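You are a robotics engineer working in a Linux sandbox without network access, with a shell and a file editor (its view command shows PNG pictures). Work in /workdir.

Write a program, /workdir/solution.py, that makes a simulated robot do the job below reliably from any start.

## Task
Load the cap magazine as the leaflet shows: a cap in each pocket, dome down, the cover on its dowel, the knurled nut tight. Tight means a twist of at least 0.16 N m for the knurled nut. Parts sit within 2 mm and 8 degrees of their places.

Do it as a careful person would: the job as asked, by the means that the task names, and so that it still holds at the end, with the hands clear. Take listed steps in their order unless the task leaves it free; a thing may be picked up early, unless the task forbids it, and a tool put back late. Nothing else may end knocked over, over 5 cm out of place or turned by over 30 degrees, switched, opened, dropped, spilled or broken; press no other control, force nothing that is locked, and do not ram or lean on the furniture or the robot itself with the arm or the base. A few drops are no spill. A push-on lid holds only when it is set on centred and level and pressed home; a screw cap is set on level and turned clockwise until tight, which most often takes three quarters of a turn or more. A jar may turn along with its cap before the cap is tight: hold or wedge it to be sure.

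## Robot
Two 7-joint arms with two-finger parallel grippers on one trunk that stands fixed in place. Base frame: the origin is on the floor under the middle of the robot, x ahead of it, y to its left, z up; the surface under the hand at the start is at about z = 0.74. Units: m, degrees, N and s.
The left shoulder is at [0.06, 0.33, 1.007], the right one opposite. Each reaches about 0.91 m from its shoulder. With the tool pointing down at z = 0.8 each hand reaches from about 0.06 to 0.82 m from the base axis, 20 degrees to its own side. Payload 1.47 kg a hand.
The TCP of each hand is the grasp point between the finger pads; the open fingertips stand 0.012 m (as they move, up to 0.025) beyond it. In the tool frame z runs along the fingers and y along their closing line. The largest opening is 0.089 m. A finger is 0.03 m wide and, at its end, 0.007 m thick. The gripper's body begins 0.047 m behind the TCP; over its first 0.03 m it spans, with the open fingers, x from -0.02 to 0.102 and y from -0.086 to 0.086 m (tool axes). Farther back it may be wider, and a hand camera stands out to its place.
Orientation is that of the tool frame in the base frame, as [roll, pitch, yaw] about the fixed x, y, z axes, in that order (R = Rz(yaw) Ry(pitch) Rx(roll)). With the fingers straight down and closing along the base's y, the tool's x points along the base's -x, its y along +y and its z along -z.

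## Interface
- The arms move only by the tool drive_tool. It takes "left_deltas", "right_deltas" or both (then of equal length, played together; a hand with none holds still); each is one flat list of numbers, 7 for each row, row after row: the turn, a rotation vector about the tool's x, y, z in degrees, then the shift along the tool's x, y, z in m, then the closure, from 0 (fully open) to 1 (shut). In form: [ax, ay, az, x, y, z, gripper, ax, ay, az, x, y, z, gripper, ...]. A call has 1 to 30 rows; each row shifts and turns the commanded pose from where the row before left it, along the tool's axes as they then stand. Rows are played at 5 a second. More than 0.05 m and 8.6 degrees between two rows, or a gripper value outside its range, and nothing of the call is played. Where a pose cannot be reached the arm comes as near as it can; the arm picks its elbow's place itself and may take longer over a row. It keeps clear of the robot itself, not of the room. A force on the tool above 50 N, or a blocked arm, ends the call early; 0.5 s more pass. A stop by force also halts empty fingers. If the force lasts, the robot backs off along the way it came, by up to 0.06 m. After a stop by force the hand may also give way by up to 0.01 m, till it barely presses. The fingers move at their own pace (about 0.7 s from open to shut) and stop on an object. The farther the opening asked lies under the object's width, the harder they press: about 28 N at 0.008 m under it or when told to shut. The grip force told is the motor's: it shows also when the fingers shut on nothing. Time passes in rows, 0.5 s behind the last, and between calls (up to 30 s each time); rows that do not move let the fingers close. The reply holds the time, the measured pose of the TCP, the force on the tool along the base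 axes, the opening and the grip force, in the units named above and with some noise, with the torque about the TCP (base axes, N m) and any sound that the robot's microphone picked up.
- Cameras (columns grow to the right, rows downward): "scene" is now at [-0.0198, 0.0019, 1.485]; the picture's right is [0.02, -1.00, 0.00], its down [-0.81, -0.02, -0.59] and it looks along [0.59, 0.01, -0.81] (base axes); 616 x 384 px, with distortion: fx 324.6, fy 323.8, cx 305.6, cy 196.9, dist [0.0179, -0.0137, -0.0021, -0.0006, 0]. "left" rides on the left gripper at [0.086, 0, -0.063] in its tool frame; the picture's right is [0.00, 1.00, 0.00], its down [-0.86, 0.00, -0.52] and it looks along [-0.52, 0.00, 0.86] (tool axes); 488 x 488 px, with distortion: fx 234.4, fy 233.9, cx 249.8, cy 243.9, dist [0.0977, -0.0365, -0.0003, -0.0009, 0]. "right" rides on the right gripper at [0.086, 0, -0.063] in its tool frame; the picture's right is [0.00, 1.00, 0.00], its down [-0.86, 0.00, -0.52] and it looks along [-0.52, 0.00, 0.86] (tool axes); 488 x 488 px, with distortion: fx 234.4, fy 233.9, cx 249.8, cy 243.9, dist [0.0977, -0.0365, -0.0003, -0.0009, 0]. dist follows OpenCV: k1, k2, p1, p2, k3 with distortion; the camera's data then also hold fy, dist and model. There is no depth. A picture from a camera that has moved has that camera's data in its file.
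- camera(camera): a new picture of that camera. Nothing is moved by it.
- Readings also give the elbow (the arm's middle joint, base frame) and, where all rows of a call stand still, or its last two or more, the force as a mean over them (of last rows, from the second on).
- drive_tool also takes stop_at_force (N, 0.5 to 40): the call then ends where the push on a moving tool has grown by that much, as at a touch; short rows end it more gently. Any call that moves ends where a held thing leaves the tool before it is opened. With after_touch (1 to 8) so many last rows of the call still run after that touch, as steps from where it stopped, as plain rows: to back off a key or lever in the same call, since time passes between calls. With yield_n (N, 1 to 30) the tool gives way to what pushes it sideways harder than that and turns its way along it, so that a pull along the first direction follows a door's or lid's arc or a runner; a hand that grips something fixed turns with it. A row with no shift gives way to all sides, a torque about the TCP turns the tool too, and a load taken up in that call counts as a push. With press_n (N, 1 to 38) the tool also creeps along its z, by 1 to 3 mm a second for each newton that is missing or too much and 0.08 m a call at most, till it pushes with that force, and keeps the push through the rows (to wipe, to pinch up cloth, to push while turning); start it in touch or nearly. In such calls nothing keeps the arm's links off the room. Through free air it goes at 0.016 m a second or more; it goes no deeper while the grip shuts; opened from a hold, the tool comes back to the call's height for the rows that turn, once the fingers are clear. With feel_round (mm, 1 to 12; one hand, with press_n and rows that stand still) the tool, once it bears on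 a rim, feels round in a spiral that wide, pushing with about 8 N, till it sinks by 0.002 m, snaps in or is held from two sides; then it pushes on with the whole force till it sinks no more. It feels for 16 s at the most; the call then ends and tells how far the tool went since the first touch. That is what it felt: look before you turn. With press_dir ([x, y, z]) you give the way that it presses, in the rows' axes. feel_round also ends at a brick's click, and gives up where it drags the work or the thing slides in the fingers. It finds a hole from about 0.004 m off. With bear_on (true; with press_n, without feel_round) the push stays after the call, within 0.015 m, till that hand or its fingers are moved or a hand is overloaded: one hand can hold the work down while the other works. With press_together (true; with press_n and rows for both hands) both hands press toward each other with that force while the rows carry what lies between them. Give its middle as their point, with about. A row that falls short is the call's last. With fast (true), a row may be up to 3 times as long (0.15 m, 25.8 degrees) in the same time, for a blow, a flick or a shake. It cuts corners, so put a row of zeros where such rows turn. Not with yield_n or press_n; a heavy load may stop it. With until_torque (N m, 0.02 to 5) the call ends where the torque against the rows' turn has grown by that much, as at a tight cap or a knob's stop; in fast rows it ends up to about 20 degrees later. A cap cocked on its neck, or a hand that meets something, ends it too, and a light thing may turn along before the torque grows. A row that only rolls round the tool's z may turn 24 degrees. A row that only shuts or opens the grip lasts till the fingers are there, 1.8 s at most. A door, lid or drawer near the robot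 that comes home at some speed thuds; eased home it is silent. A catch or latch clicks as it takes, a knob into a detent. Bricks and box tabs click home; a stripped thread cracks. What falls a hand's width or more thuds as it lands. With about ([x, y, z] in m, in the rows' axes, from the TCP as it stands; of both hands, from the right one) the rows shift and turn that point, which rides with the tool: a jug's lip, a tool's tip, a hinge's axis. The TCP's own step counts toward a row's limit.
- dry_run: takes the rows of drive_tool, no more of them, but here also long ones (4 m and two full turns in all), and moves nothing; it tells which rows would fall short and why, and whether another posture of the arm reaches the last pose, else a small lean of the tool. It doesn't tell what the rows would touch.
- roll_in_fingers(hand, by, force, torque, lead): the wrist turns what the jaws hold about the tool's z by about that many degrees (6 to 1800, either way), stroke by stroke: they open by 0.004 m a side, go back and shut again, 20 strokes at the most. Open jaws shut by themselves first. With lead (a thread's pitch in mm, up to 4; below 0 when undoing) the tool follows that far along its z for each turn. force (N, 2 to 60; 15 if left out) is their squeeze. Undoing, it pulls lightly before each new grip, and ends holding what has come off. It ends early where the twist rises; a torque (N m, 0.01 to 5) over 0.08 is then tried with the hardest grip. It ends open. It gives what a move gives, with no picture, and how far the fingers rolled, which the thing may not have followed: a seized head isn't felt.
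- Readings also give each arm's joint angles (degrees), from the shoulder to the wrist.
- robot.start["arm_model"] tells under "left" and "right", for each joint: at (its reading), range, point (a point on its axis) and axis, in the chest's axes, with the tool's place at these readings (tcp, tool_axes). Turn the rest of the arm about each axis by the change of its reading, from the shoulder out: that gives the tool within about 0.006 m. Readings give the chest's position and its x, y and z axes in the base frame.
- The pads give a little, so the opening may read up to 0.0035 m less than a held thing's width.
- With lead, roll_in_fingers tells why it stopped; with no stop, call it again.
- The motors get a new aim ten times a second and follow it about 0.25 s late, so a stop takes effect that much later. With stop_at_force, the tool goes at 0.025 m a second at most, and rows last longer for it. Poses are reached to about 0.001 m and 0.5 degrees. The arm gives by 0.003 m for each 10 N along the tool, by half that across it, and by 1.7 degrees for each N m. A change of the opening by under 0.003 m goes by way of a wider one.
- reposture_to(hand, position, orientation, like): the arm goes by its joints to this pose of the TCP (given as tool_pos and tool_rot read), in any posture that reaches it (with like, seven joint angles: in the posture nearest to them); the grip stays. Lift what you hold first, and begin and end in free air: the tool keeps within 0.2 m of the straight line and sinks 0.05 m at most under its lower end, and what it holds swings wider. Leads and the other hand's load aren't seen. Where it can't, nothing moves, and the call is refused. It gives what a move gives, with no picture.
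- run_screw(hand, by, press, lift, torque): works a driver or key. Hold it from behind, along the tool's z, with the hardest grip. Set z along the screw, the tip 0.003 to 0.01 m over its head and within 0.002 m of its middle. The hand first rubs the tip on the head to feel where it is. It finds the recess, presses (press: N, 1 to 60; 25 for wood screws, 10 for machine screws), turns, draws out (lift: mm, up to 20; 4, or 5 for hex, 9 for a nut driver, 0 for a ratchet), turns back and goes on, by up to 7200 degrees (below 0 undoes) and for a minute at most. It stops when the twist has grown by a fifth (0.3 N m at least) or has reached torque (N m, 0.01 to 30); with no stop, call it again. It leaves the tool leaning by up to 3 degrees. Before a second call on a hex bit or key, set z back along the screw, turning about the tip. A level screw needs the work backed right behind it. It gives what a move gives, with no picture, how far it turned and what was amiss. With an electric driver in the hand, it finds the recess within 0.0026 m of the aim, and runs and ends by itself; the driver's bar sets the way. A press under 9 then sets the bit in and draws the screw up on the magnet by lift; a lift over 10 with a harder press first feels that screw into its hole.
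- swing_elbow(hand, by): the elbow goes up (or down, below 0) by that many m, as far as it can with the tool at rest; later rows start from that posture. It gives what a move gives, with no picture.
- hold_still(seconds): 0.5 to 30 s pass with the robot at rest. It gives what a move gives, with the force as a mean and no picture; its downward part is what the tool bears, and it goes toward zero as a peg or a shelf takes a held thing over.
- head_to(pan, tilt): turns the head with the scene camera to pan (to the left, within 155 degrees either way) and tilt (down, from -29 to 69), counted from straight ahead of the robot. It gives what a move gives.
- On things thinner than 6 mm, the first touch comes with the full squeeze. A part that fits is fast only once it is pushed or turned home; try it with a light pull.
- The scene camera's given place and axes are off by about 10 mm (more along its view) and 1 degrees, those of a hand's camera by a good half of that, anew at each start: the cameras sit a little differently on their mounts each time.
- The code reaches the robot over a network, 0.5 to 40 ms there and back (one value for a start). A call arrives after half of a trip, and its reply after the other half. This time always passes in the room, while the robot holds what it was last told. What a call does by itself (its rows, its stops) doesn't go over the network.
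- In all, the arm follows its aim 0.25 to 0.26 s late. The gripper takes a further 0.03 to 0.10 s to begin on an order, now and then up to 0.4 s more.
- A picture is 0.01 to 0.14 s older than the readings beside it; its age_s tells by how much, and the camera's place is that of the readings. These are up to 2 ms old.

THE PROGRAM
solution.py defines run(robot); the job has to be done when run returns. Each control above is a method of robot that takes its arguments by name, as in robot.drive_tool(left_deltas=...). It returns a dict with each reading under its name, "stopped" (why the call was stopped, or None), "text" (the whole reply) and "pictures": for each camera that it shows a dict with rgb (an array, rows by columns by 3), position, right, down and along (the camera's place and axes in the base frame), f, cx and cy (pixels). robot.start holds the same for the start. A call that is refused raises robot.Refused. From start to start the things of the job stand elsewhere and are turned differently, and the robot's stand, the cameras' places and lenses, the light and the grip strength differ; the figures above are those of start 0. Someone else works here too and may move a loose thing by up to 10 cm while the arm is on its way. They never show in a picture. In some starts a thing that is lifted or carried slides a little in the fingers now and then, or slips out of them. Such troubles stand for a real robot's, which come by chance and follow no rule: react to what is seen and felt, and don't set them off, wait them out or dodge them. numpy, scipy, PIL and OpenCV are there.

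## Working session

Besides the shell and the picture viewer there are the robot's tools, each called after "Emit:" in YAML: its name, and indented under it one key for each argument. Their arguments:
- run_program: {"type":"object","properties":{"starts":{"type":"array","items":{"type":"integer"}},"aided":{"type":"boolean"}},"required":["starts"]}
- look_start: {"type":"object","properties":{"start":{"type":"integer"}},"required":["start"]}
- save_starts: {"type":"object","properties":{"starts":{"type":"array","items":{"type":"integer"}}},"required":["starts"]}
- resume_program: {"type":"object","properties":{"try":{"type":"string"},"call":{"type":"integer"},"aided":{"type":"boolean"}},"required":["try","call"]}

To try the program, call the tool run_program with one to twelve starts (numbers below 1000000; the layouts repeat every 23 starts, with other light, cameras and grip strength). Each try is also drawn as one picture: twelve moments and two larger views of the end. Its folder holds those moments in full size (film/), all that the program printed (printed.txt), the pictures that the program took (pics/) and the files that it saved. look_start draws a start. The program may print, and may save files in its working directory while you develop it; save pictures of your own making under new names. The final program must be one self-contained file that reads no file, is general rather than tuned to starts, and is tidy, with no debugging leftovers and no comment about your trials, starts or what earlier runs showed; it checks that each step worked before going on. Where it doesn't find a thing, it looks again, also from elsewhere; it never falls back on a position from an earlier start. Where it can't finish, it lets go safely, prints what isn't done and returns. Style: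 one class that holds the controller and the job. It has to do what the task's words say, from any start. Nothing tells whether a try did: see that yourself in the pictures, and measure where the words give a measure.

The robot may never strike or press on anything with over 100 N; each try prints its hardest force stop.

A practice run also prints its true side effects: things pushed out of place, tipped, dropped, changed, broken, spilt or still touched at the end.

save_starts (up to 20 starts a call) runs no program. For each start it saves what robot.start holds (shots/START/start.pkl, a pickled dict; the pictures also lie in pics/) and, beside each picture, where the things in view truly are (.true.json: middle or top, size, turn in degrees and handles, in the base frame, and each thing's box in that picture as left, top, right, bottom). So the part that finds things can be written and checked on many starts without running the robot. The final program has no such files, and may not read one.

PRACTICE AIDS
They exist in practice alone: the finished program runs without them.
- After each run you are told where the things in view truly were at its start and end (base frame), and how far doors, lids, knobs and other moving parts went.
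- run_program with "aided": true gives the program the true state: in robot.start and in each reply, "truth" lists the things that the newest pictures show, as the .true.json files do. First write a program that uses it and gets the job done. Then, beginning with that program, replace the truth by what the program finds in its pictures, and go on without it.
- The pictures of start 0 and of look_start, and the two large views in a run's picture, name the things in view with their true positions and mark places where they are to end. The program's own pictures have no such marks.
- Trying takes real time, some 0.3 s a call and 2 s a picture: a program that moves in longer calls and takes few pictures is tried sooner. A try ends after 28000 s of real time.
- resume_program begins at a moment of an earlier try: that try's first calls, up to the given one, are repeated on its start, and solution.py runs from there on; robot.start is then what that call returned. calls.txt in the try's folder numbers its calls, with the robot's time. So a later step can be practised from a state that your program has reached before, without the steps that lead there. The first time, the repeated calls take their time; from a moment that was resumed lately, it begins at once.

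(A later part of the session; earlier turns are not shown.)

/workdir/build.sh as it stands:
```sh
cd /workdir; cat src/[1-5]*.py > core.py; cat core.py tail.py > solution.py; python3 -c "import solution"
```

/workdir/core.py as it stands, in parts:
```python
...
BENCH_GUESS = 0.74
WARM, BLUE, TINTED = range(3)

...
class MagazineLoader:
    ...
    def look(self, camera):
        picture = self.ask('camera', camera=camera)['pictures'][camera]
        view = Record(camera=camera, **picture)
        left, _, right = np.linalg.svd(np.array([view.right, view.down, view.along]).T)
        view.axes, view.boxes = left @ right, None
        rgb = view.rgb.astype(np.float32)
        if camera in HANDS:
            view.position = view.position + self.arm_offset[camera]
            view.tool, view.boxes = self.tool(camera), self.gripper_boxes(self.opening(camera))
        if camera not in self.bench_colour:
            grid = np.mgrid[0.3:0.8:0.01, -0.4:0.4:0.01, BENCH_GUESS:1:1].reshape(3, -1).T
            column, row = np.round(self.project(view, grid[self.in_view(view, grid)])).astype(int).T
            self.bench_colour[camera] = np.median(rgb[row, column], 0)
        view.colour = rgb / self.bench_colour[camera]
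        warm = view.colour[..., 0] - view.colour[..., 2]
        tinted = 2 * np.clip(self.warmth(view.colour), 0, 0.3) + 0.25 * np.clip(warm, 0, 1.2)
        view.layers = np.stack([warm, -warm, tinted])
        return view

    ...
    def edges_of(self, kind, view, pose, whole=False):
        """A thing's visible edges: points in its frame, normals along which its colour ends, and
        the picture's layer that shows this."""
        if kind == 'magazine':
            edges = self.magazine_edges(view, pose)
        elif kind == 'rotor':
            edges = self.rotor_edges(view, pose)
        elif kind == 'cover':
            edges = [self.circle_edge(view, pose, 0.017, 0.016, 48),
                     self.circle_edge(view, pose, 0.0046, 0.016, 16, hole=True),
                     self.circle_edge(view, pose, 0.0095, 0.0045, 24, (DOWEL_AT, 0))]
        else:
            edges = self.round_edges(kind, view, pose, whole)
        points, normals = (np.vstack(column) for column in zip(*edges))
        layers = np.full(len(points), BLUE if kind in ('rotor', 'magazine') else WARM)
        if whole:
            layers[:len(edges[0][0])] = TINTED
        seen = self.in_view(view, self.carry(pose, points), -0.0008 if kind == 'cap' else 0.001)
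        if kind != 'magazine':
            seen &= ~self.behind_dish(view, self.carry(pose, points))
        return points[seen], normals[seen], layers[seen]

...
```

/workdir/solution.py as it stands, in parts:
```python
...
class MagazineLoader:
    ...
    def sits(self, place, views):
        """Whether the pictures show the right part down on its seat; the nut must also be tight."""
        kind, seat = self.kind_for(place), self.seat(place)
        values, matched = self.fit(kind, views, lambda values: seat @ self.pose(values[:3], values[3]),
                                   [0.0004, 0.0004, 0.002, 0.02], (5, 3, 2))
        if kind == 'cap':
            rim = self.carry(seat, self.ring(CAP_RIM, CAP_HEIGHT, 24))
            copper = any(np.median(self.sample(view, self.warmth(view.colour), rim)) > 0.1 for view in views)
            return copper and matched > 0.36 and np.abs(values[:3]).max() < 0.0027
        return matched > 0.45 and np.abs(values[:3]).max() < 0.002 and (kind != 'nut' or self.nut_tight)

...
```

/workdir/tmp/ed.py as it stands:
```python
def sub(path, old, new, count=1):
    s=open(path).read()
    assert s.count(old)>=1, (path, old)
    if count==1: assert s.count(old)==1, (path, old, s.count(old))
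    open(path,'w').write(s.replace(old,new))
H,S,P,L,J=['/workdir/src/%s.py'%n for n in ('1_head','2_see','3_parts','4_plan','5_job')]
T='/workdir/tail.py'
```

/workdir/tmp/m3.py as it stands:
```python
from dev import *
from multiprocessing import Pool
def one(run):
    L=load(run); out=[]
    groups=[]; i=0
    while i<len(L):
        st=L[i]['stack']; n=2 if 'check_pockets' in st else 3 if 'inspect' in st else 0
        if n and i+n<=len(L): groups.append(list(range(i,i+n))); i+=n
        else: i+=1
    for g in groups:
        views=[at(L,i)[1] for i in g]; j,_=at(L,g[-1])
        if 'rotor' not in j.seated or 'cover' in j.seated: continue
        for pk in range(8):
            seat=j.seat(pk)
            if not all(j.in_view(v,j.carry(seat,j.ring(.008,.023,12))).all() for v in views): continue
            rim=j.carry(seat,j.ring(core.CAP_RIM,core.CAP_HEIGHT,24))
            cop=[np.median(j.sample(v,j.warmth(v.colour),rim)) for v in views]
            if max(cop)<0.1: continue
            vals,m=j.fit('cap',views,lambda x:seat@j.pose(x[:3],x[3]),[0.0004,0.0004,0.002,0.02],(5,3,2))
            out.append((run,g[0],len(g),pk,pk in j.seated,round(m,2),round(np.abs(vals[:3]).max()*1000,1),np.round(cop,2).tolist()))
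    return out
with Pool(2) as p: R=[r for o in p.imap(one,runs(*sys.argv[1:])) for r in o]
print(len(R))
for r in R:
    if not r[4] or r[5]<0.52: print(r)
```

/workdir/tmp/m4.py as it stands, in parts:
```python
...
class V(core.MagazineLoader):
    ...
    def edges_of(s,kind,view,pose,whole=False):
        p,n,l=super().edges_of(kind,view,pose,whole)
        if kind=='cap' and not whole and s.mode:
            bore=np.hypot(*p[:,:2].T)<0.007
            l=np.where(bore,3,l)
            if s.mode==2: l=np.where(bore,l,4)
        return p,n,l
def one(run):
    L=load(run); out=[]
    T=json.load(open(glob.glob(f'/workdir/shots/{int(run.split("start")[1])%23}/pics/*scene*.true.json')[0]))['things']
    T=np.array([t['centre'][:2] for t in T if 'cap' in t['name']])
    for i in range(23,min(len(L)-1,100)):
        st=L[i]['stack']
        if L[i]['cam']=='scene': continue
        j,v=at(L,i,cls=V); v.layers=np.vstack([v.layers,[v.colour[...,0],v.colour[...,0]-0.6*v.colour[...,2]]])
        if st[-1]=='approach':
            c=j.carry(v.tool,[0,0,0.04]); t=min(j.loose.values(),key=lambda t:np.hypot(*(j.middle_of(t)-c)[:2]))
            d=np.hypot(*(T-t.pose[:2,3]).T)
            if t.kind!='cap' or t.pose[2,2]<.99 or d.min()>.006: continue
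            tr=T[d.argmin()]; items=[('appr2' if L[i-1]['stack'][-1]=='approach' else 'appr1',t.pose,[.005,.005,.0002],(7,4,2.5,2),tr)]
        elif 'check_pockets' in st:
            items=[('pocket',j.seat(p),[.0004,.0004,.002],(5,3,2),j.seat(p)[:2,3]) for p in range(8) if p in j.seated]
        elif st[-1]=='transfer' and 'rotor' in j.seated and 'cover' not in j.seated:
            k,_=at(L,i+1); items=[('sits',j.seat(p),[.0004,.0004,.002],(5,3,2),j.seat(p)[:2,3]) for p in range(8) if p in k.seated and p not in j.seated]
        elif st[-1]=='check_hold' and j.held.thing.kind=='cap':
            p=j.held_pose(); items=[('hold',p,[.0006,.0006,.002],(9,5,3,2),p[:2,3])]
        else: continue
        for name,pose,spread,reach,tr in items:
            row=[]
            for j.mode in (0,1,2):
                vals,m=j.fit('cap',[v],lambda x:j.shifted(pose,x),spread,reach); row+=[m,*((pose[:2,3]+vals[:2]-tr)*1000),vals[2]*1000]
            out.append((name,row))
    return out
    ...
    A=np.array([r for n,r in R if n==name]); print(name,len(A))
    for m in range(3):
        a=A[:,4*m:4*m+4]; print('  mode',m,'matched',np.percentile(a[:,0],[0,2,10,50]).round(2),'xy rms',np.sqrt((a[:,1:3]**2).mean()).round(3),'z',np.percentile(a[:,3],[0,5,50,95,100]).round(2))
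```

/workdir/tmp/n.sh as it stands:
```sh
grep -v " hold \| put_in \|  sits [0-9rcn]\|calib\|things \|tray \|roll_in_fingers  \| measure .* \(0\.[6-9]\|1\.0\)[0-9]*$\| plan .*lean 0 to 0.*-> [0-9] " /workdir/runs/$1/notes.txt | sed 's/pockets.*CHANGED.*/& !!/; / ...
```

```bash
cd /workdir/tmp; cp -r ../src /workdir/tmp/src_before_bore; python3 m3.py 018 019 02 > m3_before.txt; cat m3_before.txt | cut -c1-120 | tail -60
python3 - <<'E'
from ed import *
sub(H,"WARM, BLUE, TINTED = range(3)","WARM, BLUE, TINTED, RED = range(4)")
sub(S,"view.layers = np.stack([warm, -warm, tinted])","view.layers = np.stack([warm, -warm, tinted, view.colour[..., 0]])") if "view.layers = np.stack" in open(S).read() else sub(H,"view.layers = np.stack([warm, -warm, tinted])","view.layers = np.stack([warm, -warm, tinted, view.colour[..., 0]])")
sub(S,"""            layers[:len(edges[0][0])] = TINTED
""","""            layers[:len(edges[0][0])] = TINTED
        elif kind == 'cap':
            layers[len(edges[0][0]):] = RED
""")
E
sh ../build.sh; python3 m3.py 018 019 02 > m3_after.txt; echo; cat m3_after.txt | cut -c1-120 | tail -60
```

```text
678
('018_start0', 60, 3, 3, False, np.float64(0.35), np.float64(8.2), [0.3100000023841858, 0.2800000011920929, 0.2700000107
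('018_start0', 67, 3, 0, False, np.float64(0.79), np.float64(0.5), [0.25, 0.27000001072883606, 0.25])
('018_start1', 50, 3, 3, False, np.float64(0.26), np.float64(6.6), [0.3199999928474426, 0.20000000298023224, 0.319999992
('018_start10', 35, 3, 4, False, np.float64(0.18), np.float64(4.1), [0.17000000178813934, -0.05999999865889549, -0.23999
('018_start10', 42, 3, 0, False, np.float64(0.59), np.float64(0.9), [0.20999999344348907, 0.23999999463558197, 0.2300000
('018_start10', 53, 3, 3, False, np.float64(0.26), np.float64(4.4), [0.14000000059604645, -0.1599999964237213, -0.140000
('018_start15', 35, 3, 0, False, np.float64(0.33), np.float64(5.8), [0.2199999988079071, 0.2800000011920929, 0.289999991
('019_start0', 40, 3, 6, False, np.float64(0.32), np.float64(9.5), [0.03999999910593033, 0.20000000298023224, 0.02999999
('019_start12', 73, 3, 0, False, np.float64(0.29), np.float64(8.0), [0.28999999165534973, 0.07999999821186066, 0.2899999
('019_start14', 47, 3, 0, False, np.float64(0.32), np.float64(6.9), [0.33000001311302185, 0.05000000074505806, 0.3400000
('019_start4', 68, 3, 1, False, np.float64(0.21), np.float64(2.5), [0.3100000023841858, 0.33000001311302185, 0.239999994
('019_start9', 47, 3, 0, False, np.float64(0.66), np.float64(1.0), [0.23000000417232513, 0.25999999046325684, 0.15000000
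('019_start9', 50, 2, 0, False, np.float64(0.68), np.float64(0.4), [0.25, 0.25999999046325684])
('019_start9', 60, 3, 3, False, np.float64(0.26), np.float64(3.0), [0.1899999976158142, 0.019999999552965164, 0.27000001
('020_start0', 44, 2, 1, True, np.float64(0.3), np.float64(2.5), [0.10000000149011612, 0.1899999976158142])
('020_start0', 46, 3, 1, False, np.float64(0.3), np.float64(6.9), [0.09000000357627869, 0.14000000059604645, 0.100000001
('020_start0', 51, 3, 1, False, np.float64(0.26), np.float64(1.9), [0.11999999731779099, 0.14000000059604645, 0.07999999
('020_start0', 54, 2, 1, False, np.float64(0.3), np.float64(2.6), [0.09000000357627869, 0.18000000715255737])
('020_start0', 68, 3, 1, False, np.float64(0.81), np.float64(0.5), [0.27000001072883606, 0.27000001072883606, 0.17000000
('020_start12', 85, 3, 0, False, np.float64(0.73), np.float64(0.4), [0.2199999988079071, 0.23000000417232513, 0.27000001
('021_start202', 66, 2, 0, True, np.float64(0.46), np.float64(0.5), [0.15000000596046448, 0.23000000417232513])
('021_start202', 66, 2, 7, True, np.float64(0.48), np.float64(0.2), [0.12999999523162842, 0.20999999344348907])
('021_start202', 84, 2, 0, True, np.float64(0.49), np.float64(0.4), [0.14000000059604645, 0.25])
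('021_start202', 84, 2, 7, True, np.float64(0.49), np.float64(0.2), [0.12999999523162842, 0.25999999046325684])
('021_start303', 59, 2, 0, True, np.float64(0.49), np.float64(0.1), [0.20999999344348907, 0.25999999046325684])
('021_start303', 59, 2, 4, True, np.float64(0.48), np.float64(0.8), [0.20000000298023224, 0.23999999463558197])
('023_start30', 31, 3, 1, False, np.float64(0.77), np.float64(0.6), [0.27000001072883606, 0.20999999344348907, 0.2399999
('023_start31', 174, 2, 5, True, np.float64(0.51), np.float64(0.6), [0.09000000357627869, 0.23999999463558197])
('023_start31', 258, 2, 1, True, np.float64(0.51), np.float64(1.1), [0.23000000417232513, 0.2199999988079071])
('023_start31', 258, 2, 5, True, np.float64(0.48), np.float64(0.6), [0.07999999821186066, 0.23999999463558197])
('023_start33', 62, 2, 6, True, np.float64(0.5), np.float64(0.7), [0.12999999523162842, 0.20999999344348907])

678
('018_start0', 60, 3, 3, False, np.float64(0.17), np.float64(1.3), [0.3100000023841858, 0.2800000011920929, 0.2700000107
('018_start0', 67, 3, 0, False, np.float64(0.99), np.float64(0.5), [0.25, 0.27000001072883606, 0.25])
('018_start1', 50, 3, 3, False, np.float64(0.18), np.float64(2.7), [0.3199999928474426, 0.20000000298023224, 0.319999992
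('018_start10', 35, 3, 4, False, np.float64(0.26), np.float64(5.9), [0.17000000178813934, -0.05999999865889549, -0.23999
('018_start10', 42, 3, 0, False, np.float64(0.76), np.float64(0.8), [0.20999999344348907, 0.23999999463558197, 0.2300000
('018_start10', 53, 3, 3, False, np.float64(0.26), np.float64(5.3), [0.14000000059604645, -0.1599999964237213, -0.140000
('018_start15', 35, 3, 0, False, np.float64(0.33), np.float64(5.8), [0.2199999988079071, 0.2800000011920929, 0.289999991
('019_start0', 40, 3, 6, False, np.float64(0.33), np.float64(9.2), [0.03999999910593033, 0.20000000298023224, 0.02999999
('019_start12', 73, 3, 0, False, np.float64(0.23), np.float64(5.6), [0.28999999165534973, 0.07999999821186066, 0.2899999
('019_start14', 47, 3, 0, False, np.float64(0.35), np.float64(6.6), [0.33000001311302185, 0.05000000074505806, 0.3400000
('019_start4', 68, 3, 1, False, np.float64(0.23), np.float64(1.8), [0.3100000023841858, 0.33000001311302185, 0.239999994
('019_start9', 47, 3, 0, False, np.float64(0.85), np.float64(0.7), [0.23000000417232513, 0.25999999046325684, 0.15000000
('019_start9', 50, 2, 0, False, np.float64(0.93), np.float64(0.5), [0.25, 0.25999999046325684])
('019_start9', 60, 3, 3, False, np.float64(0.31), np.float64(2.5), [0.1899999976158142, 0.019999999552965164, 0.27000001
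('020_start0', 44, 2, 1, True, np.float64(0.29), np.float64(2.7), [0.10000000149011612, 0.1899999976158142])
('020_start0', 46, 3, 1, False, np.float64(0.32), np.float64(7.5), [0.09000000357627869, 0.14000000059604645, 0.10000000
('020_start0', 51, 3, 1, False, np.float64(0.3), np.float64(7.4), [0.11999999731779099, 0.14000000059604645, 0.079999998
('020_start0', 54, 2, 1, False, np.float64(0.3), np.float64(2.7), [0.09000000357627869, 0.18000000715255737])
('020_start0', 68, 3, 1, False, np.float64(0.97), np.float64(0.6), [0.27000001072883606, 0.27000001072883606, 0.17000000
('020_start12', 85, 3, 0, False, np.float64(0.98), np.float64(0.5), [0.2199999988079071, 0.23000000417232513, 0.27000001
('023_start30', 31, 3, 1, False, np.float64(0.99), np.float64(0.7), [0.27000001072883606, 0.20999999344348907, 0.2399999
```

```bash
cd /workdir/tmp; python3 - <<'E'
from ed import *
sub(P,"return copper and matched > 0.36 and np.abs(values[:3]).max() < 0.0027","return copper and matched > 0.5 and np.abs(values[:3]).max() < 0.0027")
E
sh ../build.sh; sed -i 's/l=np.where(bore,l,4)/l=np.where(bore,l,5)/; s/for j.mode in (0,1,2)/for j.mode in (0,2)/; s/for m in range(3)/for m in range(2)/' m4.py; time python3 m4.py 021 023; grep -n "^DROPS" ../solution.py
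```

```text
appr1 175
  mode 0 matched [0.62 0.76 0.88 1.  ] xy rms 0.449 z [-0.01  0.01  0.03  0.06  0.07]
  mode 1 matched [0.62 0.79 0.89 1.  ] xy rms 0.441 z [-0.02 -0.    0.02  0.04  0.05]
appr2 176
  mode 0 matched [0.7  0.88 0.95 1.  ] xy rms 0.463 z [-0.05  0.01  0.09  0.17  0.21]
  mode 1 matched [0.73 0.89 0.96 1.  ] xy rms 0.481 z [-0.06  0.    0.05  0.09  0.14]
hold 174
  mode 0 matched [0.41 0.52 0.57 0.88] xy rms 0.343 z [-1.58 -0.86  0.38  1.29  1.84]
  mode 1 matched [0.36 0.41 0.48 0.81] xy rms 0.329 z [-1.7  -0.71  0.62  1.4   3.6 ]
sits 173
  mode 0 matched [0.86 0.91 0.96 1.  ] xy rms 0.39 z [-1.15 -0.5   0.62  1.55  2.11]
  mode 1 matched [0.91 0.95 0.98 1.  ] xy rms 0.36 z [-1.09 -0.53  0.52  1.19  1.84]
pocket 448
  mode 0 matched [0.66 0.77 0.84 0.95] xy rms 0.372 z [-2.45 -0.76  0.55  3.35  5.34]
  mode 1 matched [0.77 0.8  0.84 0.95] xy rms 0.31 z [-2.44 -0.82  0.33  1.86  2.68]
1499:DROPS = {}      # development: how many carries of each kind are let fall on purpose
real	0m22.166s
user	0m41.267s
sys	0m0.650s
```

```bash
cd /workdir/tmp; cat >> m3.py <<'E'
A=np.array([(r[5],r[6]) for r in R if r[4] and r[5]>0.4]); print(np.percentile(A[:,0],[0,1,10,50]),np.percentile(A[:,1],[50,90,99,100]))
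E
python3 m3.py 018 019 02 | tail -1
```

```text
[0.62 0.75 0.81 0.9 ] [0.6 1.  1.4 1.6]
```

Emit:
run_program:
  starts: [31,202,32,35,36,37,38,39,40,41,42,43]

```text
start 31: the program ran to its end; ended at 622 s after 332 calls; force stops 0; side effects: none; picture: runs/024_start31/film.png
truly, at the start (base frame, m): blue rotor middle [0.622, 0.166, 0.755], turned -109.0 degrees; clear cover middle [0.672, 0.356, 0.748], turned -79.0 degrees; domed copper cap middle [0.38, -0.241, 0.751], turned 127.0 degrees; domed copper cap middle [0.781, 0.044, 0.751], turned 6.0 degrees; domed copper cap middle [0.77, -0.345, 0.751], turned -7.0 degrees; domed copper cap middle [0.636, -0.166, 0.751], turned 60.0 degrees; domed copper cap middle [0.472, 0.058, 0.751], turned 98.0 degrees; domed copper cap middle [0.522, -0.199, 0.751], turned -100.0 degrees; domed copper cap middle [0.601, -0.397, 0.751], turned 101.0 degrees; domed copper cap middle [0.514, -0.075, 0.751], turned -53.0 degrees; knurled nut middle [0.734, -0.138, 0.749], turned 172.0 degrees
truly, at the end (base frame, m): blue rotor middle [0.625, -0.05, 0.789], turned -90.0 degrees; clear cover middle [0.635, -0.05, 0.812], turned -90.0 degrees; domed copper cap middle [0.61, -0.086, 0.785], turned 95.0 degrees; domed copper cap middle [0.64, -0.014, 0.785], turned -14.0 degrees; domed copper cap middle [0.61, -0.014, 0.786], turned 0.0 degrees; domed copper cap middle [0.64, -0.086, 0.785], turned 82.0 degrees; domed copper cap middle [0.589, -0.065, 0.785], turned 154.0 degrees; domed copper cap middle [0.661, -0.035, 0.785], turned -169.0 degrees; domed copper cap middle [0.589, -0.035, 0.785], turned 163.0 degrees; domed copper cap middle [0.661, -0.065, 0.786], turned -42.0 degrees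; knurled nut middle [0.625, -0.05, 0.829], turned -146.0 degrees
real 792 pics 79

start 202: the program ran to its end; ended at 625 s after 324 calls; force stops 0; side effects: none; picture: runs/024_start202/film.png
truly, at the start (base frame, m): blue rotor middle [0.409, 0.009, 0.755], turned 129.0 degrees; clear cover middle [0.541, 0.448, 0.748], turned 40.0 degrees; domed copper cap middle [0.397, -0.193, 0.751], turned 157.0 degrees; domed copper cap middle [0.675, 0.063, 0.751], turned 133.0 degrees; domed copper cap middle [0.4, -0.091, 0.751], turned -2.0 degrees; domed copper cap middle [0.695, -0.23, 0.751], turned -162.0 degrees; domed copper cap middle [0.567, 0.241, 0.751], turned 145.0 degrees; domed copper cap middle [0.625, 0.202, 0.751], turned 49.0 degrees; domed copper cap middle [0.546, -0.051, 0.751], turned 74.0 degrees; domed copper cap middle [0.671, -0.161, 0.751], turned -4.0 degrees; knurled nut middle [0.518, 0.257, 0.749], turned 169.0 degrees
truly, at the end (base frame, m): blue rotor middle [0.575, 0.05, 0.789], turned 90.0 degrees; clear cover middle [0.585, 0.05, 0.812], turned -90.0 degrees; domed copper cap middle [0.539, 0.036, 0.785], turned -117.0 degrees; domed copper cap middle [0.59, 0.014, 0.786], turned -79.0 degrees; domed copper cap middle [0.56, 0.014, 0.785], turned -42.0 degrees; domed copper cap middle [0.611, 0.065, 0.785], turned 106.0 degrees; domed copper cap middle [0.59, 0.086, 0.785], turned 40.0 degrees; domed copper cap middle [0.56, 0.086, 0.786], turned 10.0 degrees; domed copper cap middle [0.611, 0.035, 0.785], turned 101.0 degrees; knurled nut middle [0.575, 0.05, 0.829], turned 155.0 degrees
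real 807 pics 78

start 32: the program ran to its end; ended at 764 s after 422 calls; force stops 0; side effects: none; picture: runs/024_start32/film.png
truly, at the start (base frame, m): blue rotor middle [0.516, 0.122, 0.755], turned -14.0 degrees; clear cover middle [0.509, 0.286, 0.748], turned 81.0 degrees; domed copper cap middle [0.671, 0.089, 0.751], turned -161.0 degrees; domed copper cap middle [0.747, -0.115, 0.751], turned -167.0 degrees; domed copper cap middle [0.415, -0.293, 0.751], turned -101.0 degrees; domed copper cap middle [0.453, -0.078, 0.751], turned 22.0 degrees; domed copper cap middle [0.492, -0.252, 0.751], turned -28.0 degrees; domed copper cap middle [0.775, -0.23, 0.751], turned 148.0 degrees; domed copper cap middle [0.728, -0.253, 0.751], turned 82.0 degrees; domed copper cap middle [0.464, -0.141, 0.751], turned 165.0 degrees; knurled nut middle [0.491, 0.007, 0.749], turned 140.0 degrees
truly, at the end (base frame, m): blue rotor middle [0.625, -0.05, 0.789], turned -90.0 degrees; clear cover middle [0.635, -0.05, 0.812], turned -90.0 degrees; domed copper cap middle [0.589, -0.065, 0.786], turned 167.0 degrees; domed copper cap middle [0.64, -0.086, 0.785], turned -143.0 degrees; domed copper cap middle [0.61, -0.014, 0.785], turned -83.0 degrees; domed copper cap middle [0.661, -0.035, 0.785], turned -69.0 degrees; domed copper cap middle [0.61, -0.086, 0.786], turned -57.0 degrees; domed copper cap middle [0.64, -0.014, 0.785], turned 104.0 degrees; domed copper cap middle [0.661, -0.065, 0.785], turned 96.0 degrees; domed copper cap middle [0.589, -0.035, 0.785], turned -168.0 degrees; knurled nut middle [0.625, -0.05, 0.829], turned 121.0 degrees
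real 964 pics 94

start 35: the program ran to its end; ended at 617 s after 347 calls; force stops 0; side effects: none; picture: runs/024_start35/film.png
truly, at the start (base frame, m): blue rotor middle [0.486, 0.277, 0.755], turned -20.0 degrees; clear cover middle [0.662, 0.313, 0.748], turned -176.0 degrees; domed copper cap middle [0.727, -0.235, 0.751], turned -34.0 degrees; domed copper cap middle [0.476, 0.116, 0.751], turned 178.0 degrees; domed copper cap middle [0.52, -0.143, 0.751], turned -140.0 degrees; domed copper cap middle [0.764, -0.118, 0.751], turned 165.0 degrees; domed copper cap middle [0.655, -0.256, 0.751], turned -76.0 degrees; domed copper cap middle [0.728, 0.214, 0.751], turned -153.0 degrees; domed copper cap middle [0.694, -0.09, 0.751], turned -117.0 degrees; domed copper cap middle [0.536, -0.041, 0.751], turned 121.0 degrees; knurled nut middle [0.768, 0.06, 0.749], turned 29.0 degrees
truly, at the end (base frame, m): blue rotor middle [0.625, 0.1, 0.789], turned -90.0 degrees; clear cover middle [0.635, 0.1, 0.812], turned -90.0 degrees; domed copper cap middle [0.589, 0.115, 0.785], turned 13.0 degrees; domed copper cap middle [0.661, 0.115, 0.785], turned 149.0 degrees; domed copper cap middle [0.64, 0.064, 0.786], turned -176.0 degrees; domed copper cap middle [0.589, 0.085, 0.785], turned 27.0 degrees; domed copper cap middle [0.64, 0.136, 0.785], turned 143.0 degrees; domed copper cap middle [0.661, 0.085, 0.785], turned -57.0 degrees; domed copper cap middle [0.61, 0.064, 0.785], turned 112.0 degrees; knurled nut middle [0.625, 0.1, 0.829], turned -32.0 degrees
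real 790 pics 71

start 36: the program ran to its end; ended at 740 s after 430 calls; force stops 0; side effects: none; picture: runs/024_start36/film.png
truly, at the start (base frame, m): blue rotor middle [0.605, 0.319, 0.755], turned 78.0 degrees; clear cover middle [0.773, 0.388, 0.748], turned -10.0 degrees; domed copper cap middle [0.673, -0.156, 0.751], turned 58.0 degrees; domed copper cap middle [0.704, -0.024, 0.751], turned -6.0 degrees; domed copper cap middle [0.724, -0.148, 0.751], turned -106.0 degrees; domed copper cap middle [0.512, -0.037, 0.751], turned 52.0 degrees; domed copper cap middle [0.7, -0.108, 0.751], turned 86.0 degrees; domed copper cap middle [0.542, 0.209, 0.751], turned -32.0 degrees; domed copper cap middle [0.467, 0.14, 0.751], turned -150.0 degrees; domed copper cap middle [0.745, 0.047, 0.751], turned 47.0 degrees; knurled nut middle [0.737, 0.212, 0.749], turned -155.0 degrees
truly, at the end (base frame, m): blue rotor middle [0.625, 0.1, 0.789], turned 90.0 degrees; clear cover middle [0.635, 0.1, 0.812], turned -91.0 degrees; domed copper cap middle [0.589, 0.115, 0.785], turned 116.0 degrees; domed copper cap middle [0.661, 0.085, 0.785], turned -101.0 degrees; domed copper cap middle [0.661, 0.115, 0.785], turned -149.0 degrees; domed copper cap middle [0.61, 0.064, 0.786], turned 78.0 degrees; domed copper cap middle [0.588, 0.086, 0.786], turned -117.0 degrees; domed copper cap middle [0.64, 0.064, 0.785], turned 40.0 degrees; domed copper cap middle [0.64, 0.136, 0.785], turned 41.0 degrees; knurled nut middle [0.625, 0.1, 0.829], turned 152.0 degrees
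real 973 pics 101

start 37: the program ran to its end; ended at 571 s after 320 calls; force stops 0; side effects: none; picture: runs/024_start37/film.png
truly, at the start (base frame, m): blue rotor middle [0.602, 0.09, 0.755], turned -118.0 degrees; clear cover middle [0.656, 0.381, 0.748], turned 140.0 degrees; domed copper cap middle [0.66, -0.316, 0.751], turned 9.0 degrees; domed copper cap middle [0.454, -0.016, 0.751], turned -171.0 degrees; domed copper cap middle [0.768, -0.218, 0.751], turned 149.0 degrees; domed copper cap middle [0.733, -0.122, 0.751], turned 131.0 degrees; domed copper cap middle [0.673, -0.209, 0.751], turned -10.0 degrees; domed copper cap middle [0.378, -0.194, 0.751], turned 104.0 degrees; domed copper cap middle [0.751, -0.065, 0.751], turned 151.0 degrees; domed copper cap middle [0.742, -0.416, 0.751], turned 178.0 degrees; knurled nut middle [0.446, -0.162, 0.749], turned -142.0 degrees
truly, at the end (base frame, m): blue rotor middle [0.575, -0.1, 0.789], turned -90.0 degrees; clear cover middle [0.585, -0.1, 0.812], turned -90.0 degrees; domed copper cap middle [0.56, -0.064, 0.785], turned 45.0 degrees; domed copper cap middle [0.539, -0.115, 0.786], turned -121.0 degrees; domed copper cap middle [0.611, -0.085, 0.785], turned -111.0 degrees; domed copper cap middle [0.59, -0.136, 0.785], turned 135.0 degrees; domed copper cap middle [0.611, -0.115, 0.786], turned 102.0 degrees; domed copper cap middle [0.539, -0.085, 0.786], turned 132.0 degrees; domed copper cap middle [0.59, -0.064, 0.786], turned 123.0 degrees; domed copper cap middle [0.56, -0.136, 0.785], turned -178.0 degrees; knurled nut middle [0.575, -0.1, 0.829], turned -103.0 degrees
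real 767 pics 69

start 38: the program ran to its end; ended at 634 s after 352 calls; force stops 0; side effects: none; picture: runs/024_start38/film.png
truly, at the start (base frame, m): blue rotor middle [0.626, 0.198, 0.755], turned 107.0 degrees; clear cover middle [0.627, 0.446, 0.748], turned -69.0 degrees; domed copper cap middle [0.53, -0.083, 0.751], turned -85.0 degrees; domed copper cap middle [0.436, -0.1, 0.751], turned -150.0 degrees; domed copper cap middle [0.721, -0.25, 0.751], turned 165.0 degrees; domed copper cap middle [0.426, -0.23, 0.751], turned 105.0 degrees; domed copper cap middle [0.367, -0.118, 0.751], turned 148.0 degrees; domed copper cap middle [0.467, -0.138, 0.751], turned 80.0 degrees; domed copper cap middle [0.508, 0.072, 0.751], turned -36.0 degrees; domed copper cap middle [0.775, -0.093, 0.751], turned -154.0 degrees; knurled nut middle [0.817, 0.022, 0.749], turned 21.0 degrees
truly, at the end (base frame, m): blue rotor middle [0.625, 0.0, 0.789], turned 90.0 degrees; clear cover middle [0.635, 0.0, 0.812], turned -90.0 degrees; domed copper cap middle [0.64, 0.036, 0.785], turned -108.0 degrees; domed copper cap middle [0.589, -0.015, 0.785], turned -162.0 degrees; domed copper cap middle [0.661, -0.015, 0.785], turned -136.0 degrees; domed copper cap middle [0.61, 0.036, 0.785], turned 177.0 degrees; domed copper cap middle [0.61, -0.036, 0.785], turned 174.0 degrees; domed copper cap middle [0.661, 0.015, 0.786], turned 69.0 degrees; domed copper cap middle [0.589, 0.015, 0.785], turned -112.0 degrees; domed copper cap middle [0.64, -0.036, 0.785], turned -145.0 degrees; knurled nut middle [0.625, 0.0, 0.829], turned 33.0 degrees
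real 911 pics 71

start 39: the program ran to its end; ended at 583 s after 330 calls; force stops 0; side effects: none; picture: runs/024_start39/film.png
truly, at the start (base frame, m): blue rotor middle [0.391, 0.371, 0.755], turned -173.0 degrees; clear cover middle [0.644, 0.491, 0.748], turned -155.0 degrees; domed copper cap middle [0.425, 0.225, 0.751], turned -74.0 degrees; domed copper cap middle [0.744, -0.258, 0.751], turned 120.0 degrees; domed copper cap middle [0.727, 0.076, 0.751], turned 141.0 degrees; domed copper cap middle [0.451, -0.217, 0.751], turned -38.0 degrees; domed copper cap middle [0.643, -0.131, 0.751], turned -179.0 degrees; domed copper cap middle [0.748, 0.02, 0.751], turned -170.0 degrees; domed copper cap middle [0.749, -0.316, 0.751], turned 94.0 degrees; domed copper cap middle [0.632, -0.31, 0.751], turned -112.0 degrees; knurled nut middle [0.598, 0.309, 0.749], turned 57.0 degrees
truly, at the end (base frame, m): blue rotor middle [0.575, 0.05, 0.789], turned 89.0 degrees; clear cover middle [0.585, 0.05, 0.812], turned -90.0 degrees; domed copper cap middle [0.611, 0.065, 0.785], turned -117.0 degrees; domed copper cap middle [0.56, 0.014, 0.785], turned 138.0 degrees; domed copper cap middle [0.539, 0.065, 0.785], turned 8.0 degrees; domed copper cap middle [0.611, 0.035, 0.785], turned -120.0 degrees; domed copper cap middle [0.59, 0.014, 0.785], turned -123.0 degrees; domed copper cap middle [0.561, 0.086, 0.785], turned 128.0 degrees; domed copper cap middle [0.539, 0.036, 0.785], turned -8.0 degrees; knurled nut middle [0.575, 0.05, 0.829], turned 25.0 degrees
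real 805 pics 69

start 40: the program ran to its end; ended at 665 s after 368 calls; force stops 0; side effects: none; picture: runs/024_start40/film.png
truly, at the start (base frame, m): blue rotor middle [0.53, 0.3, 0.755], turned -50.0 degrees; clear cover middle [0.501, 0.478, 0.748], turned -52.0 degrees; domed copper cap middle [0.7, 0.094, 0.751], turned -138.0 degrees; domed copper cap middle [0.417, -0.004, 0.751], turned -44.0 degrees; domed copper cap middle [0.443, -0.215, 0.751], turned 117.0 degrees; domed copper cap middle [0.344, -0.042, 0.751], turned 110.0 degrees; domed copper cap middle [0.673, -0.089, 0.751], turned 34.0 degrees; domed copper cap middle [0.707, -0.2, 0.751], turned -156.0 degrees; domed copper cap middle [0.695, -0.021, 0.751], turned 115.0 degrees; domed copper cap middle [0.659, -0.168, 0.751], turned 152.0 degrees; knurled nut middle [0.752, 0.032, 0.749], turned -125.0 degrees
truly, at the end (base frame, m): blue rotor middle [0.575, 0.05, 0.789], turned -90.0 degrees; clear cover middle [0.585, 0.05, 0.812], turned -91.0 degrees; knurled nut middle [0.575, 0.05, 0.829], turned -64.0 degrees
real 899 pics 81

start 41: the program ran to its end; ended at 585 s after 325 calls; force stops 0; side effects: none; picture: runs/024_start41/film.png
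truly, at the start (base frame, m): blue rotor middle [0.409, 0.009, 0.755], turned 129.0 degrees; clear cover middle [0.541, 0.448, 0.748], turned 40.0 degrees; domed copper cap middle [0.397, -0.193, 0.751], turned 157.0 degrees; domed copper cap middle [0.675, 0.063, 0.751], turned 133.0 degrees; domed copper cap middle [0.4, -0.091, 0.751], turned -2.0 degrees; domed copper cap middle [0.695, -0.23, 0.751], turned -162.0 degrees; domed copper cap middle [0.567, 0.241, 0.751], turned 145.0 degrees; domed copper cap middle [0.625, 0.202, 0.751], turned 49.0 degrees; domed copper cap middle [0.546, -0.051, 0.751], turned 74.0 degrees; domed copper cap middle [0.671, -0.161, 0.751], turned -4.0 degrees; knurled nut middle [0.518, 0.257, 0.749], turned 169.0 degrees
truly, at the end (base frame, m): blue rotor middle [0.575, 0.05, 0.789], turned 90.0 degrees; clear cover middle [0.586, 0.05, 0.812], turned -90.0 degrees; domed copper cap middle [0.538, 0.036, 0.785], turned -118.0 degrees; domed copper cap middle [0.59, 0.014, 0.785], turned 146.0 degrees; domed copper cap middle [0.56, 0.014, 0.786], turned -55.0 degrees; domed copper cap middle [0.539, 0.065, 0.785], turned -105.0 degrees; domed copper cap middle [0.611, 0.065, 0.785], turned 107.0 degrees; domed copper cap middle [0.59, 0.086, 0.785], turned 40.0 degrees; domed copper cap middle [0.611, 0.035, 0.786], turned 101.0 degrees; knurled nut middle [0.575, 0.05, 0.829], turned 154.0 degrees
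real 778 pics 69

start 42: the program ran to its end; ended at 742 s after 431 calls; force stops 0; side effects: none; picture: runs/024_start42/film.png
truly, at the start (base frame, m): blue rotor middle [0.518, 0.235, 0.755], turned -165.0 degrees; clear cover middle [0.52, 0.425, 0.748], turned -109.0 degrees; domed copper cap middle [0.74, 0.039, 0.751], turned -75.0 degrees; domed copper cap middle [0.64, -0.092, 0.751], turned 177.0 degrees; domed copper cap middle [0.465, -0.108, 0.751], turned 79.0 degrees; domed copper cap middle [0.538, -0.06, 0.751], turned 52.0 degrees; domed copper cap middle [0.443, 0.033, 0.751], turned -21.0 degrees; domed copper cap middle [0.396, 0.061, 0.751], turned -96.0 degrees; domed copper cap middle [0.633, -0.143, 0.751], turned 58.0 degrees; domed copper cap middle [0.732, -0.101, 0.751], turned -49.0 degrees; knurled nut middle [0.692, -0.008, 0.749], turned -115.0 degrees
truly, at the end (base frame, m): blue rotor middle [0.575, 0.05, 0.789], turned 90.0 degrees; clear cover middle [0.585, 0.05, 0.812], turned -90.0 degrees; domed copper cap middle [0.539, 0.065, 0.785], turned 24.0 degrees; domed copper cap middle [0.611, 0.035, 0.785], turned -127.0 degrees; domed copper cap middle [0.56, 0.086, 0.785], turned 133.0 degrees; domed copper cap middle [0.611, 0.065, 0.785], turned 81.0 degrees; domed copper cap middle [0.56, 0.014, 0.786], turned -11.0 degrees; domed copper cap middle [0.539, 0.035, 0.786], turned -104.0 degrees; domed copper cap middle [0.59, 0.086, 0.785], turned 44.0 degrees; domed copper cap middle [0.59, 0.014, 0.786], turned -34.0 degrees; knurled nut middle [0.575, 0.05, 0.829], turned -79.0 degrees
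real 954 pics 91

start 43: the program ran to its end; ended at 608 s after 362 calls; force stops 0; side effects: none; picture: runs/024_start43/film.png
truly, at the start (base frame, m): blue rotor middle [0.638, 0.138, 0.755], turned 86.0 degrees; clear cover middle [0.635, 0.328, 0.748], turned 61.0 degrees; domed copper cap middle [0.366, -0.204, 0.751], turned -73.0 degrees; domed copper cap middle [0.638, -0.165, 0.751], turned 98.0 degrees; domed copper cap middle [0.707, -0.206, 0.751], turned 130.0 degrees; domed copper cap middle [0.444, -0.03, 0.751], turned 108.0 degrees; domed copper cap middle [0.77, -0.05, 0.751], turned 169.0 degrees; domed copper cap middle [0.628, -0.398, 0.751], turned 110.0 degrees; domed copper cap middle [0.469, -0.078, 0.751], turned 18.0 degrees; domed copper cap middle [0.369, -0.084, 0.751], turned 41.0 degrees; knurled nut middle [0.724, -0.05, 0.749], turned -83.0 degrees
truly, at the end (base frame, m): blue rotor middle [0.575, -0.05, 0.789], turned 90.0 degrees; clear cover middle [0.586, -0.05, 0.812], turned -91.0 degrees; domed copper cap middle [0.56, -0.086, 0.785], turned -118.0 degrees; domed copper cap middle [0.611, -0.064, 0.786], turned 156.0 degrees; domed copper cap middle [0.59, -0.086, 0.785], turned 126.0 degrees; domed copper cap middle [0.611, -0.035, 0.785], turned -170.0 degrees; domed copper cap middle [0.59, -0.014, 0.785], turned 125.0 degrees; domed copper cap middle [0.539, -0.064, 0.785], turned -123.0 degrees; domed copper cap middle [0.56, -0.014, 0.785], turned 67.0 degrees; domed copper cap middle [0.539, -0.035, 0.785], turned 53.0 degrees; knurled nut middle [0.575, -0.05, 0.829], turned -79.0 degrees
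real 816 pics 71
```

```bash
cd /workdir; for s in 31 202 32 35 36 37 38 39 40 41 42 43; do echo "== $s"; sh tmp/n.sh 024_start$s 150 | grep -v "plan rotor\|plan cover\|plan nut"; done
```

```text
== 31
55 25 100.6 measure 1 rotor#1(625.8 179.5 752.2 lean 0 to 0 turn -16) 0.14
55 25 100.6 PICK FAILED rotor#1(620.9 166.0 752.3 lean 0 to 0 turn -19 ?) 0.0398
58 26 103.5 update new ['rotor#12(692.8 127.0 752.4 lean 0 to 0 turn 0 ?)'] missed []
62 28 112.2 orient rotor#1(626.3 180.1 748.8 lean 5 to 155 turn -17 ?) 0.12
68 31 125.9 orient rotor#12(685.4 129.3 752.4 lean 0 to 0 turn -19 ?) 0.81
94 37 170.8 pockets
280 71 394.8 pockets
326 78 611.0 reply roll_in_fingers the twist at the wrist rose to the torque asked for {'fingers rolled': 184.0, 'strokes': 4} 
== 202
51 23 91.3 update new [] missed ['cap#10(394.4 -192.0 752.3 lean 0 to 0 turn 0 ?)']
51 23 91.3 update new [] missed ['cap#3(566.9 243.2 752.3 lean 0 to 0 turn 0 ?)', 'nut#9(516.9 258.8 750.3 lean 0 to 0 turn 0 ?)']
57 26 108.4 orient cap#3(567.6 240.0 752.3 lean 0 to 0 turn -14 ?) 0.97
63 29 122.5 orient nut#9(517.8 256.3 750.3 lean 0 to 0 turn 4 ?) 0.75
71 32 142.0 orient cap#10(396.9 -192.8 752.3 lean 0 to 0 turn -22 ?) 0.9
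282 70 412.4 pockets
318 77 614.5 reply roll_in_fingers the twist at the wrist rose to the torque asked for {'fingers rolled': 184.0, 'strokes': 4} 
== 32
50 23 89.0 update new [] missed ['cap#10(411.7 -293.9 752.4 lean 0 to 0 turn 0 ?)']
50 23 89.0 update new [] missed ['nut#11(520.7 276.3 750.4 lean 0 to 0 turn 0 ?)']
54 24 101.5 update new ['cap#13(341.3 -273.7 752.4 lean 0 to 0 turn 0 ?)'] missed []
56 25 104.7 update new ['cap#14(321.3 -269.7 752.4 lean 0 to 0 turn 0 ?)'] missed []
58 26 110.0 orient cap#10(411.7 -293.9 751.4 lean 180 to 0 turn 180 ?) 0.0
66 29 126.4 orient nut#11(518.0 284.7 748.4 lean 180 to 0 turn 68 ?) 0.51
74 32 146.2 orient cap#13(324.1 -268.1 752.4 lean 0 to 0 turn 20 ?) 0.91
80 35 159.7 orient cap#14(324.2 -267.8 752.4 lean 0 to 0 turn 13 ?) 0.85
113 41 211.2 PUT FAILED 1 [ 31.581 102.094  -3.41 ] 0.0
116 42 214.7 update new ['cap#15(656.7 69.9 752.4 lean 0 to 0 turn 0 ?)'] missed []
124 46 227.7 orient cap#15(657.2 69.9 748.4 lean 90 to -126 turn -36 ?) 1.0
131 48 248.5 pockets
290 76 425.2 plan cap#15(657.2 69.9 748.4 lean 90 to -126 turn -36) left [-36.   0.   0.] span 0.023 play 0.012 -> bench [0.6  0.12] cost 2.1 cpu 0.2
313 78 457.4 put_down cap#15(596.7 109.0 748.4 lean 90 to -111 turn -21)
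313 78 457.4 plan cap#15(596.7 109.0 748.4 lean 90 to -111 turn -21) left [-111.  -25.   65.] span 0.016 play 0.012 -> bench [0.6  0.12] cost 3.5 cpu 
335 80 484.5 put_down cap#15(599.7 119.9 752.4 lean 0 to 0 turn 32)
360 86 526.5 pockets
416 93 753.3 reply roll_in_fingers the twist at the wrist rose to the torque asked for {'fingers rolled': 184.0, 'strokes': 4} 
== 35
273 61 391.6 pockets
322 67 447.6 put_down nut#10(640.0 240.0 750.2 lean 0 to 0 turn -39)
341 70 605.2 reply roll_in_fingers the twist at the wrist rose to the torque asked for {'fingers rolled': 1022.0, 'strokes': 8} 
== 36
154 41 213.2 reply drive_tool stopped in row 9 (left hand): the held thing left the tool {} 
154 41 213.2 PUT FAILED 0 [ 17.064 -93.691  17.206] 0.0002
157 42 216.5 update new ['cap#12(698.8 -26.0 752.0 lean 0 to 0 turn 0 ?)'] missed []
165 46 230.7 orient cap#12(698.8 -26.5 747.9 lean 90 to 72 turn -18 ?) 1.0
169 48 242.8 pockets
248 62 344.6 measure 1 cap#11(466.7 139.5 752.0 lean 0 to 0 turn 0) 0.0
248 62 344.6 PICK FAILED cap#11(465.7 139.3 752.0 lean 0 to 0 turn 0 ?) 0.0273
251 63 347.3 update new ['cap#13(433.7 228.0 752.0 lean 0 to 0 turn 0 ?)'] missed []
255 65 356.0 orient cap#11(465.7 139.3 752.0 lean 0 to 0 turn 0 ?) 0.0
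261 68 368.1 orient cap#13(436.7 225.3 752.0 lean 0 to 0 turn -10 ?) 0.99
265 70 379.8 pockets
287 74 403.2 plan cap#12(698.8 -26.5 747.9 lean 90 to 72 turn -18) left [-18.  12.  12.] span 0.023 play 0.012 -> bench [0.48 0.04] cost 2.2 cpu 0.3
305 76 425.7 put_down cap#12(486.2 50.3 747.9 lean 90 to 56 turn -34)
305 76 425.7 plan cap#12(486.2 50.3 747.9 lean 90 to 56 turn -34) left [ 56. -25.  65.] span 0.016 play 0.012 -> bench [0.48 0.04] cost 3.4 cpu 0.1
322 79 447.1 update new ['cap#14(471.7 23.2 752.0 lean 0 to 0 turn 0 ?)'] missed []
330 83 459.1 orient cap#14(472.1 23.4 748.0 lean 90 to -129 turn -39 ?) 1.0
334 85 471.3 pockets
334 85 471.3 plan cap#14(472.1 23.4 748.0 lean 90 to -129 turn -39) left [-129.  -25.   65.] span 0.016 play 0.012 -> bench [0.48 0.04] cost 3.0 cpu 0
354 87 499.4 put_down cap#14(479.8 39.8 752.0 lean 0 to 0 turn -149)
380 93 534.1 pockets
424 100 728.3 reply roll_in_fingers the twist at the wrist rose to the torque asked for {'fingers rolled': 135.0, 'strokes': 3} 
== 37
263 61 347.5 pockets
314 68 558.5 reply roll_in_fingers the twist at the wrist rose to the torque asked for {'fingers rolled': 134.0, 'strokes': 3} 
== 38
278 61 370.4 pockets
297 64 413.4 reply drive_tool  {'the left tool went since the first touch': [0.0012, 0.0, -0.0009]} 
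324 67 445.7 put_down nut#7(480.6 41.3 750.3 lean 0 to 0 turn -19)
346 70 622.9 reply roll_in_fingers the twist at the wrist rose to the torque asked for {'fingers rolled': 174.0, 'strokes': 4} 
== 39
74 26 124.2 reply drive_tool stopped in row 21 (left hand): the force on the tool changed by as much as was asked {} 10
75 26 136.6 reply drive_tool stopped in row 2 (left hand): it sank and bears again, or is held from two sides {'the left tool went since the first tou
279 61 380.1 pockets
324 68 571.6 reply roll_in_fingers the twist at the wrist rose to the torque asked for {'fingers rolled': 1032.0, 'strokes': 8} 
== 40
79 28 129.9 update new [] missed ['nut#9(754.2 31.8 750.8 lean 0 to 0 turn 0 ?)']
108 34 164.1 orient nut#9(752.1 31.4 750.8 lean 0 to 0 turn 0 ?) 0.51
110 35 170.2 update new ['nut#12(789.5 -44.6 750.8 lean 0 to 0 turn 0 ?)'] missed []
136 41 202.5 orient nut#12(788.6 -44.9 750.8 lean 0 to 0 turn -1 ?) 0.85
281 67 385.1 pockets
310 72 420.7 measure 1 nut#9(752.1 31.4 750.8 lean 0 to 0 turn 0) 0.0
310 72 420.7 PICK FAILED nut#9(752.1 31.4 750.8 lean 0 to 0 turn 0 ?) 0.0887
316 75 431.8 orient nut#9(752.1 31.4 750.8 lean 0 to 0 turn 0 ?) 0.0
341 77 472.5 put_down nut#12(439.7 -40.2 750.8 lean 0 to 0 turn 21)
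362 80 653.4 reply roll_in_fingers the twist at the wrist rose to the torque asked for {'fingers rolled': 183.0, 'strokes': 5} 
== 41
67 26 117.9 reply drive_tool stopped in row 21 (left hand): the force on the tool changed by as much as was asked {} 10
68 26 120.7 reply drive_tool stopped in row 2 (left hand): it sank and bears again, or is held from two sides {'the left tool went since the first tou
265 61 350.9 pockets
319 68 574.4 reply roll_in_fingers the twist at the wrist rose to the torque asked for {'fingers rolled': 212.0, 'strokes': 5} 
== 42
88 29 143.1 PUT FAILED 1 [149.397 -48.154  -3.882] 0.0
91 30 146.6 update new ['cap#12(754.4 67.0 752.7 lean 0 to 0 turn 0 ?)'] missed []
99 34 159.8 orient cap#12(753.9 66.7 748.7 lean 90 to 61 turn -29 ?) 0.99
103 36 171.6 pockets
278 64 374.1 plan cap#12(753.9 66.7 748.7 lean 90 to 61 turn -29) left [-29.  22.  22.] span 0.023 play 0.012 -> bench [0.6 0.2] cost 2.4 cpu 0.1
301 66 399.2 reply drive_tool stopped in row 4 (left hand): the force on the tool changed by as much as was asked {} 3
303 66 401.9 put_down cap#12(611.4 207.4 748.7 lean 90 to 32 turn -58)
303 66 401.9 plan cap#12(611.4 207.4 748.7 lean 90 to 32 turn -58) left [ 32. -25.  65.] span 0.016 play 0.012 -> bench [0.6 0.2] cost 3.0 cpu 0.1
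323 68 430.8 put_down cap#12(600.4 201.5 752.7 lean 0 to 0 turn -122)
351 74 470.6 pockets
363 76 488.6 reply drive_tool stopped in row 17 (left hand): the held thing left the tool {} 
363 76 488.6 PUT FAILED cover [-12.543  46.306  41.862] 0.0002
366 77 492.4 update new ['cover#13(545.9 206.6 750.7 lean 0 to 0 turn -13 ?)'] missed []
374 81 508.2 orient cover#13(546.2 204.8 749.7 lean 0 to 0 turn -12 ?) 0.92
378 83 518.0 pockets
425 90 730.8 reply roll_in_fingers the twist at the wrist rose to the torque asked for {'fingers rolled': 184.0, 'strokes': 4} 
== 43
280 61 355.0 pockets
333 67 430.6 put_down nut#9(479.1 119.3 750.4 lean 0 to 0 turn 17)
355 70 593.9 reply roll_in_fingers the twist at the wrist rose to the torque asked for {'fingers rolled': 134.0, 'strokes': 3} 
```

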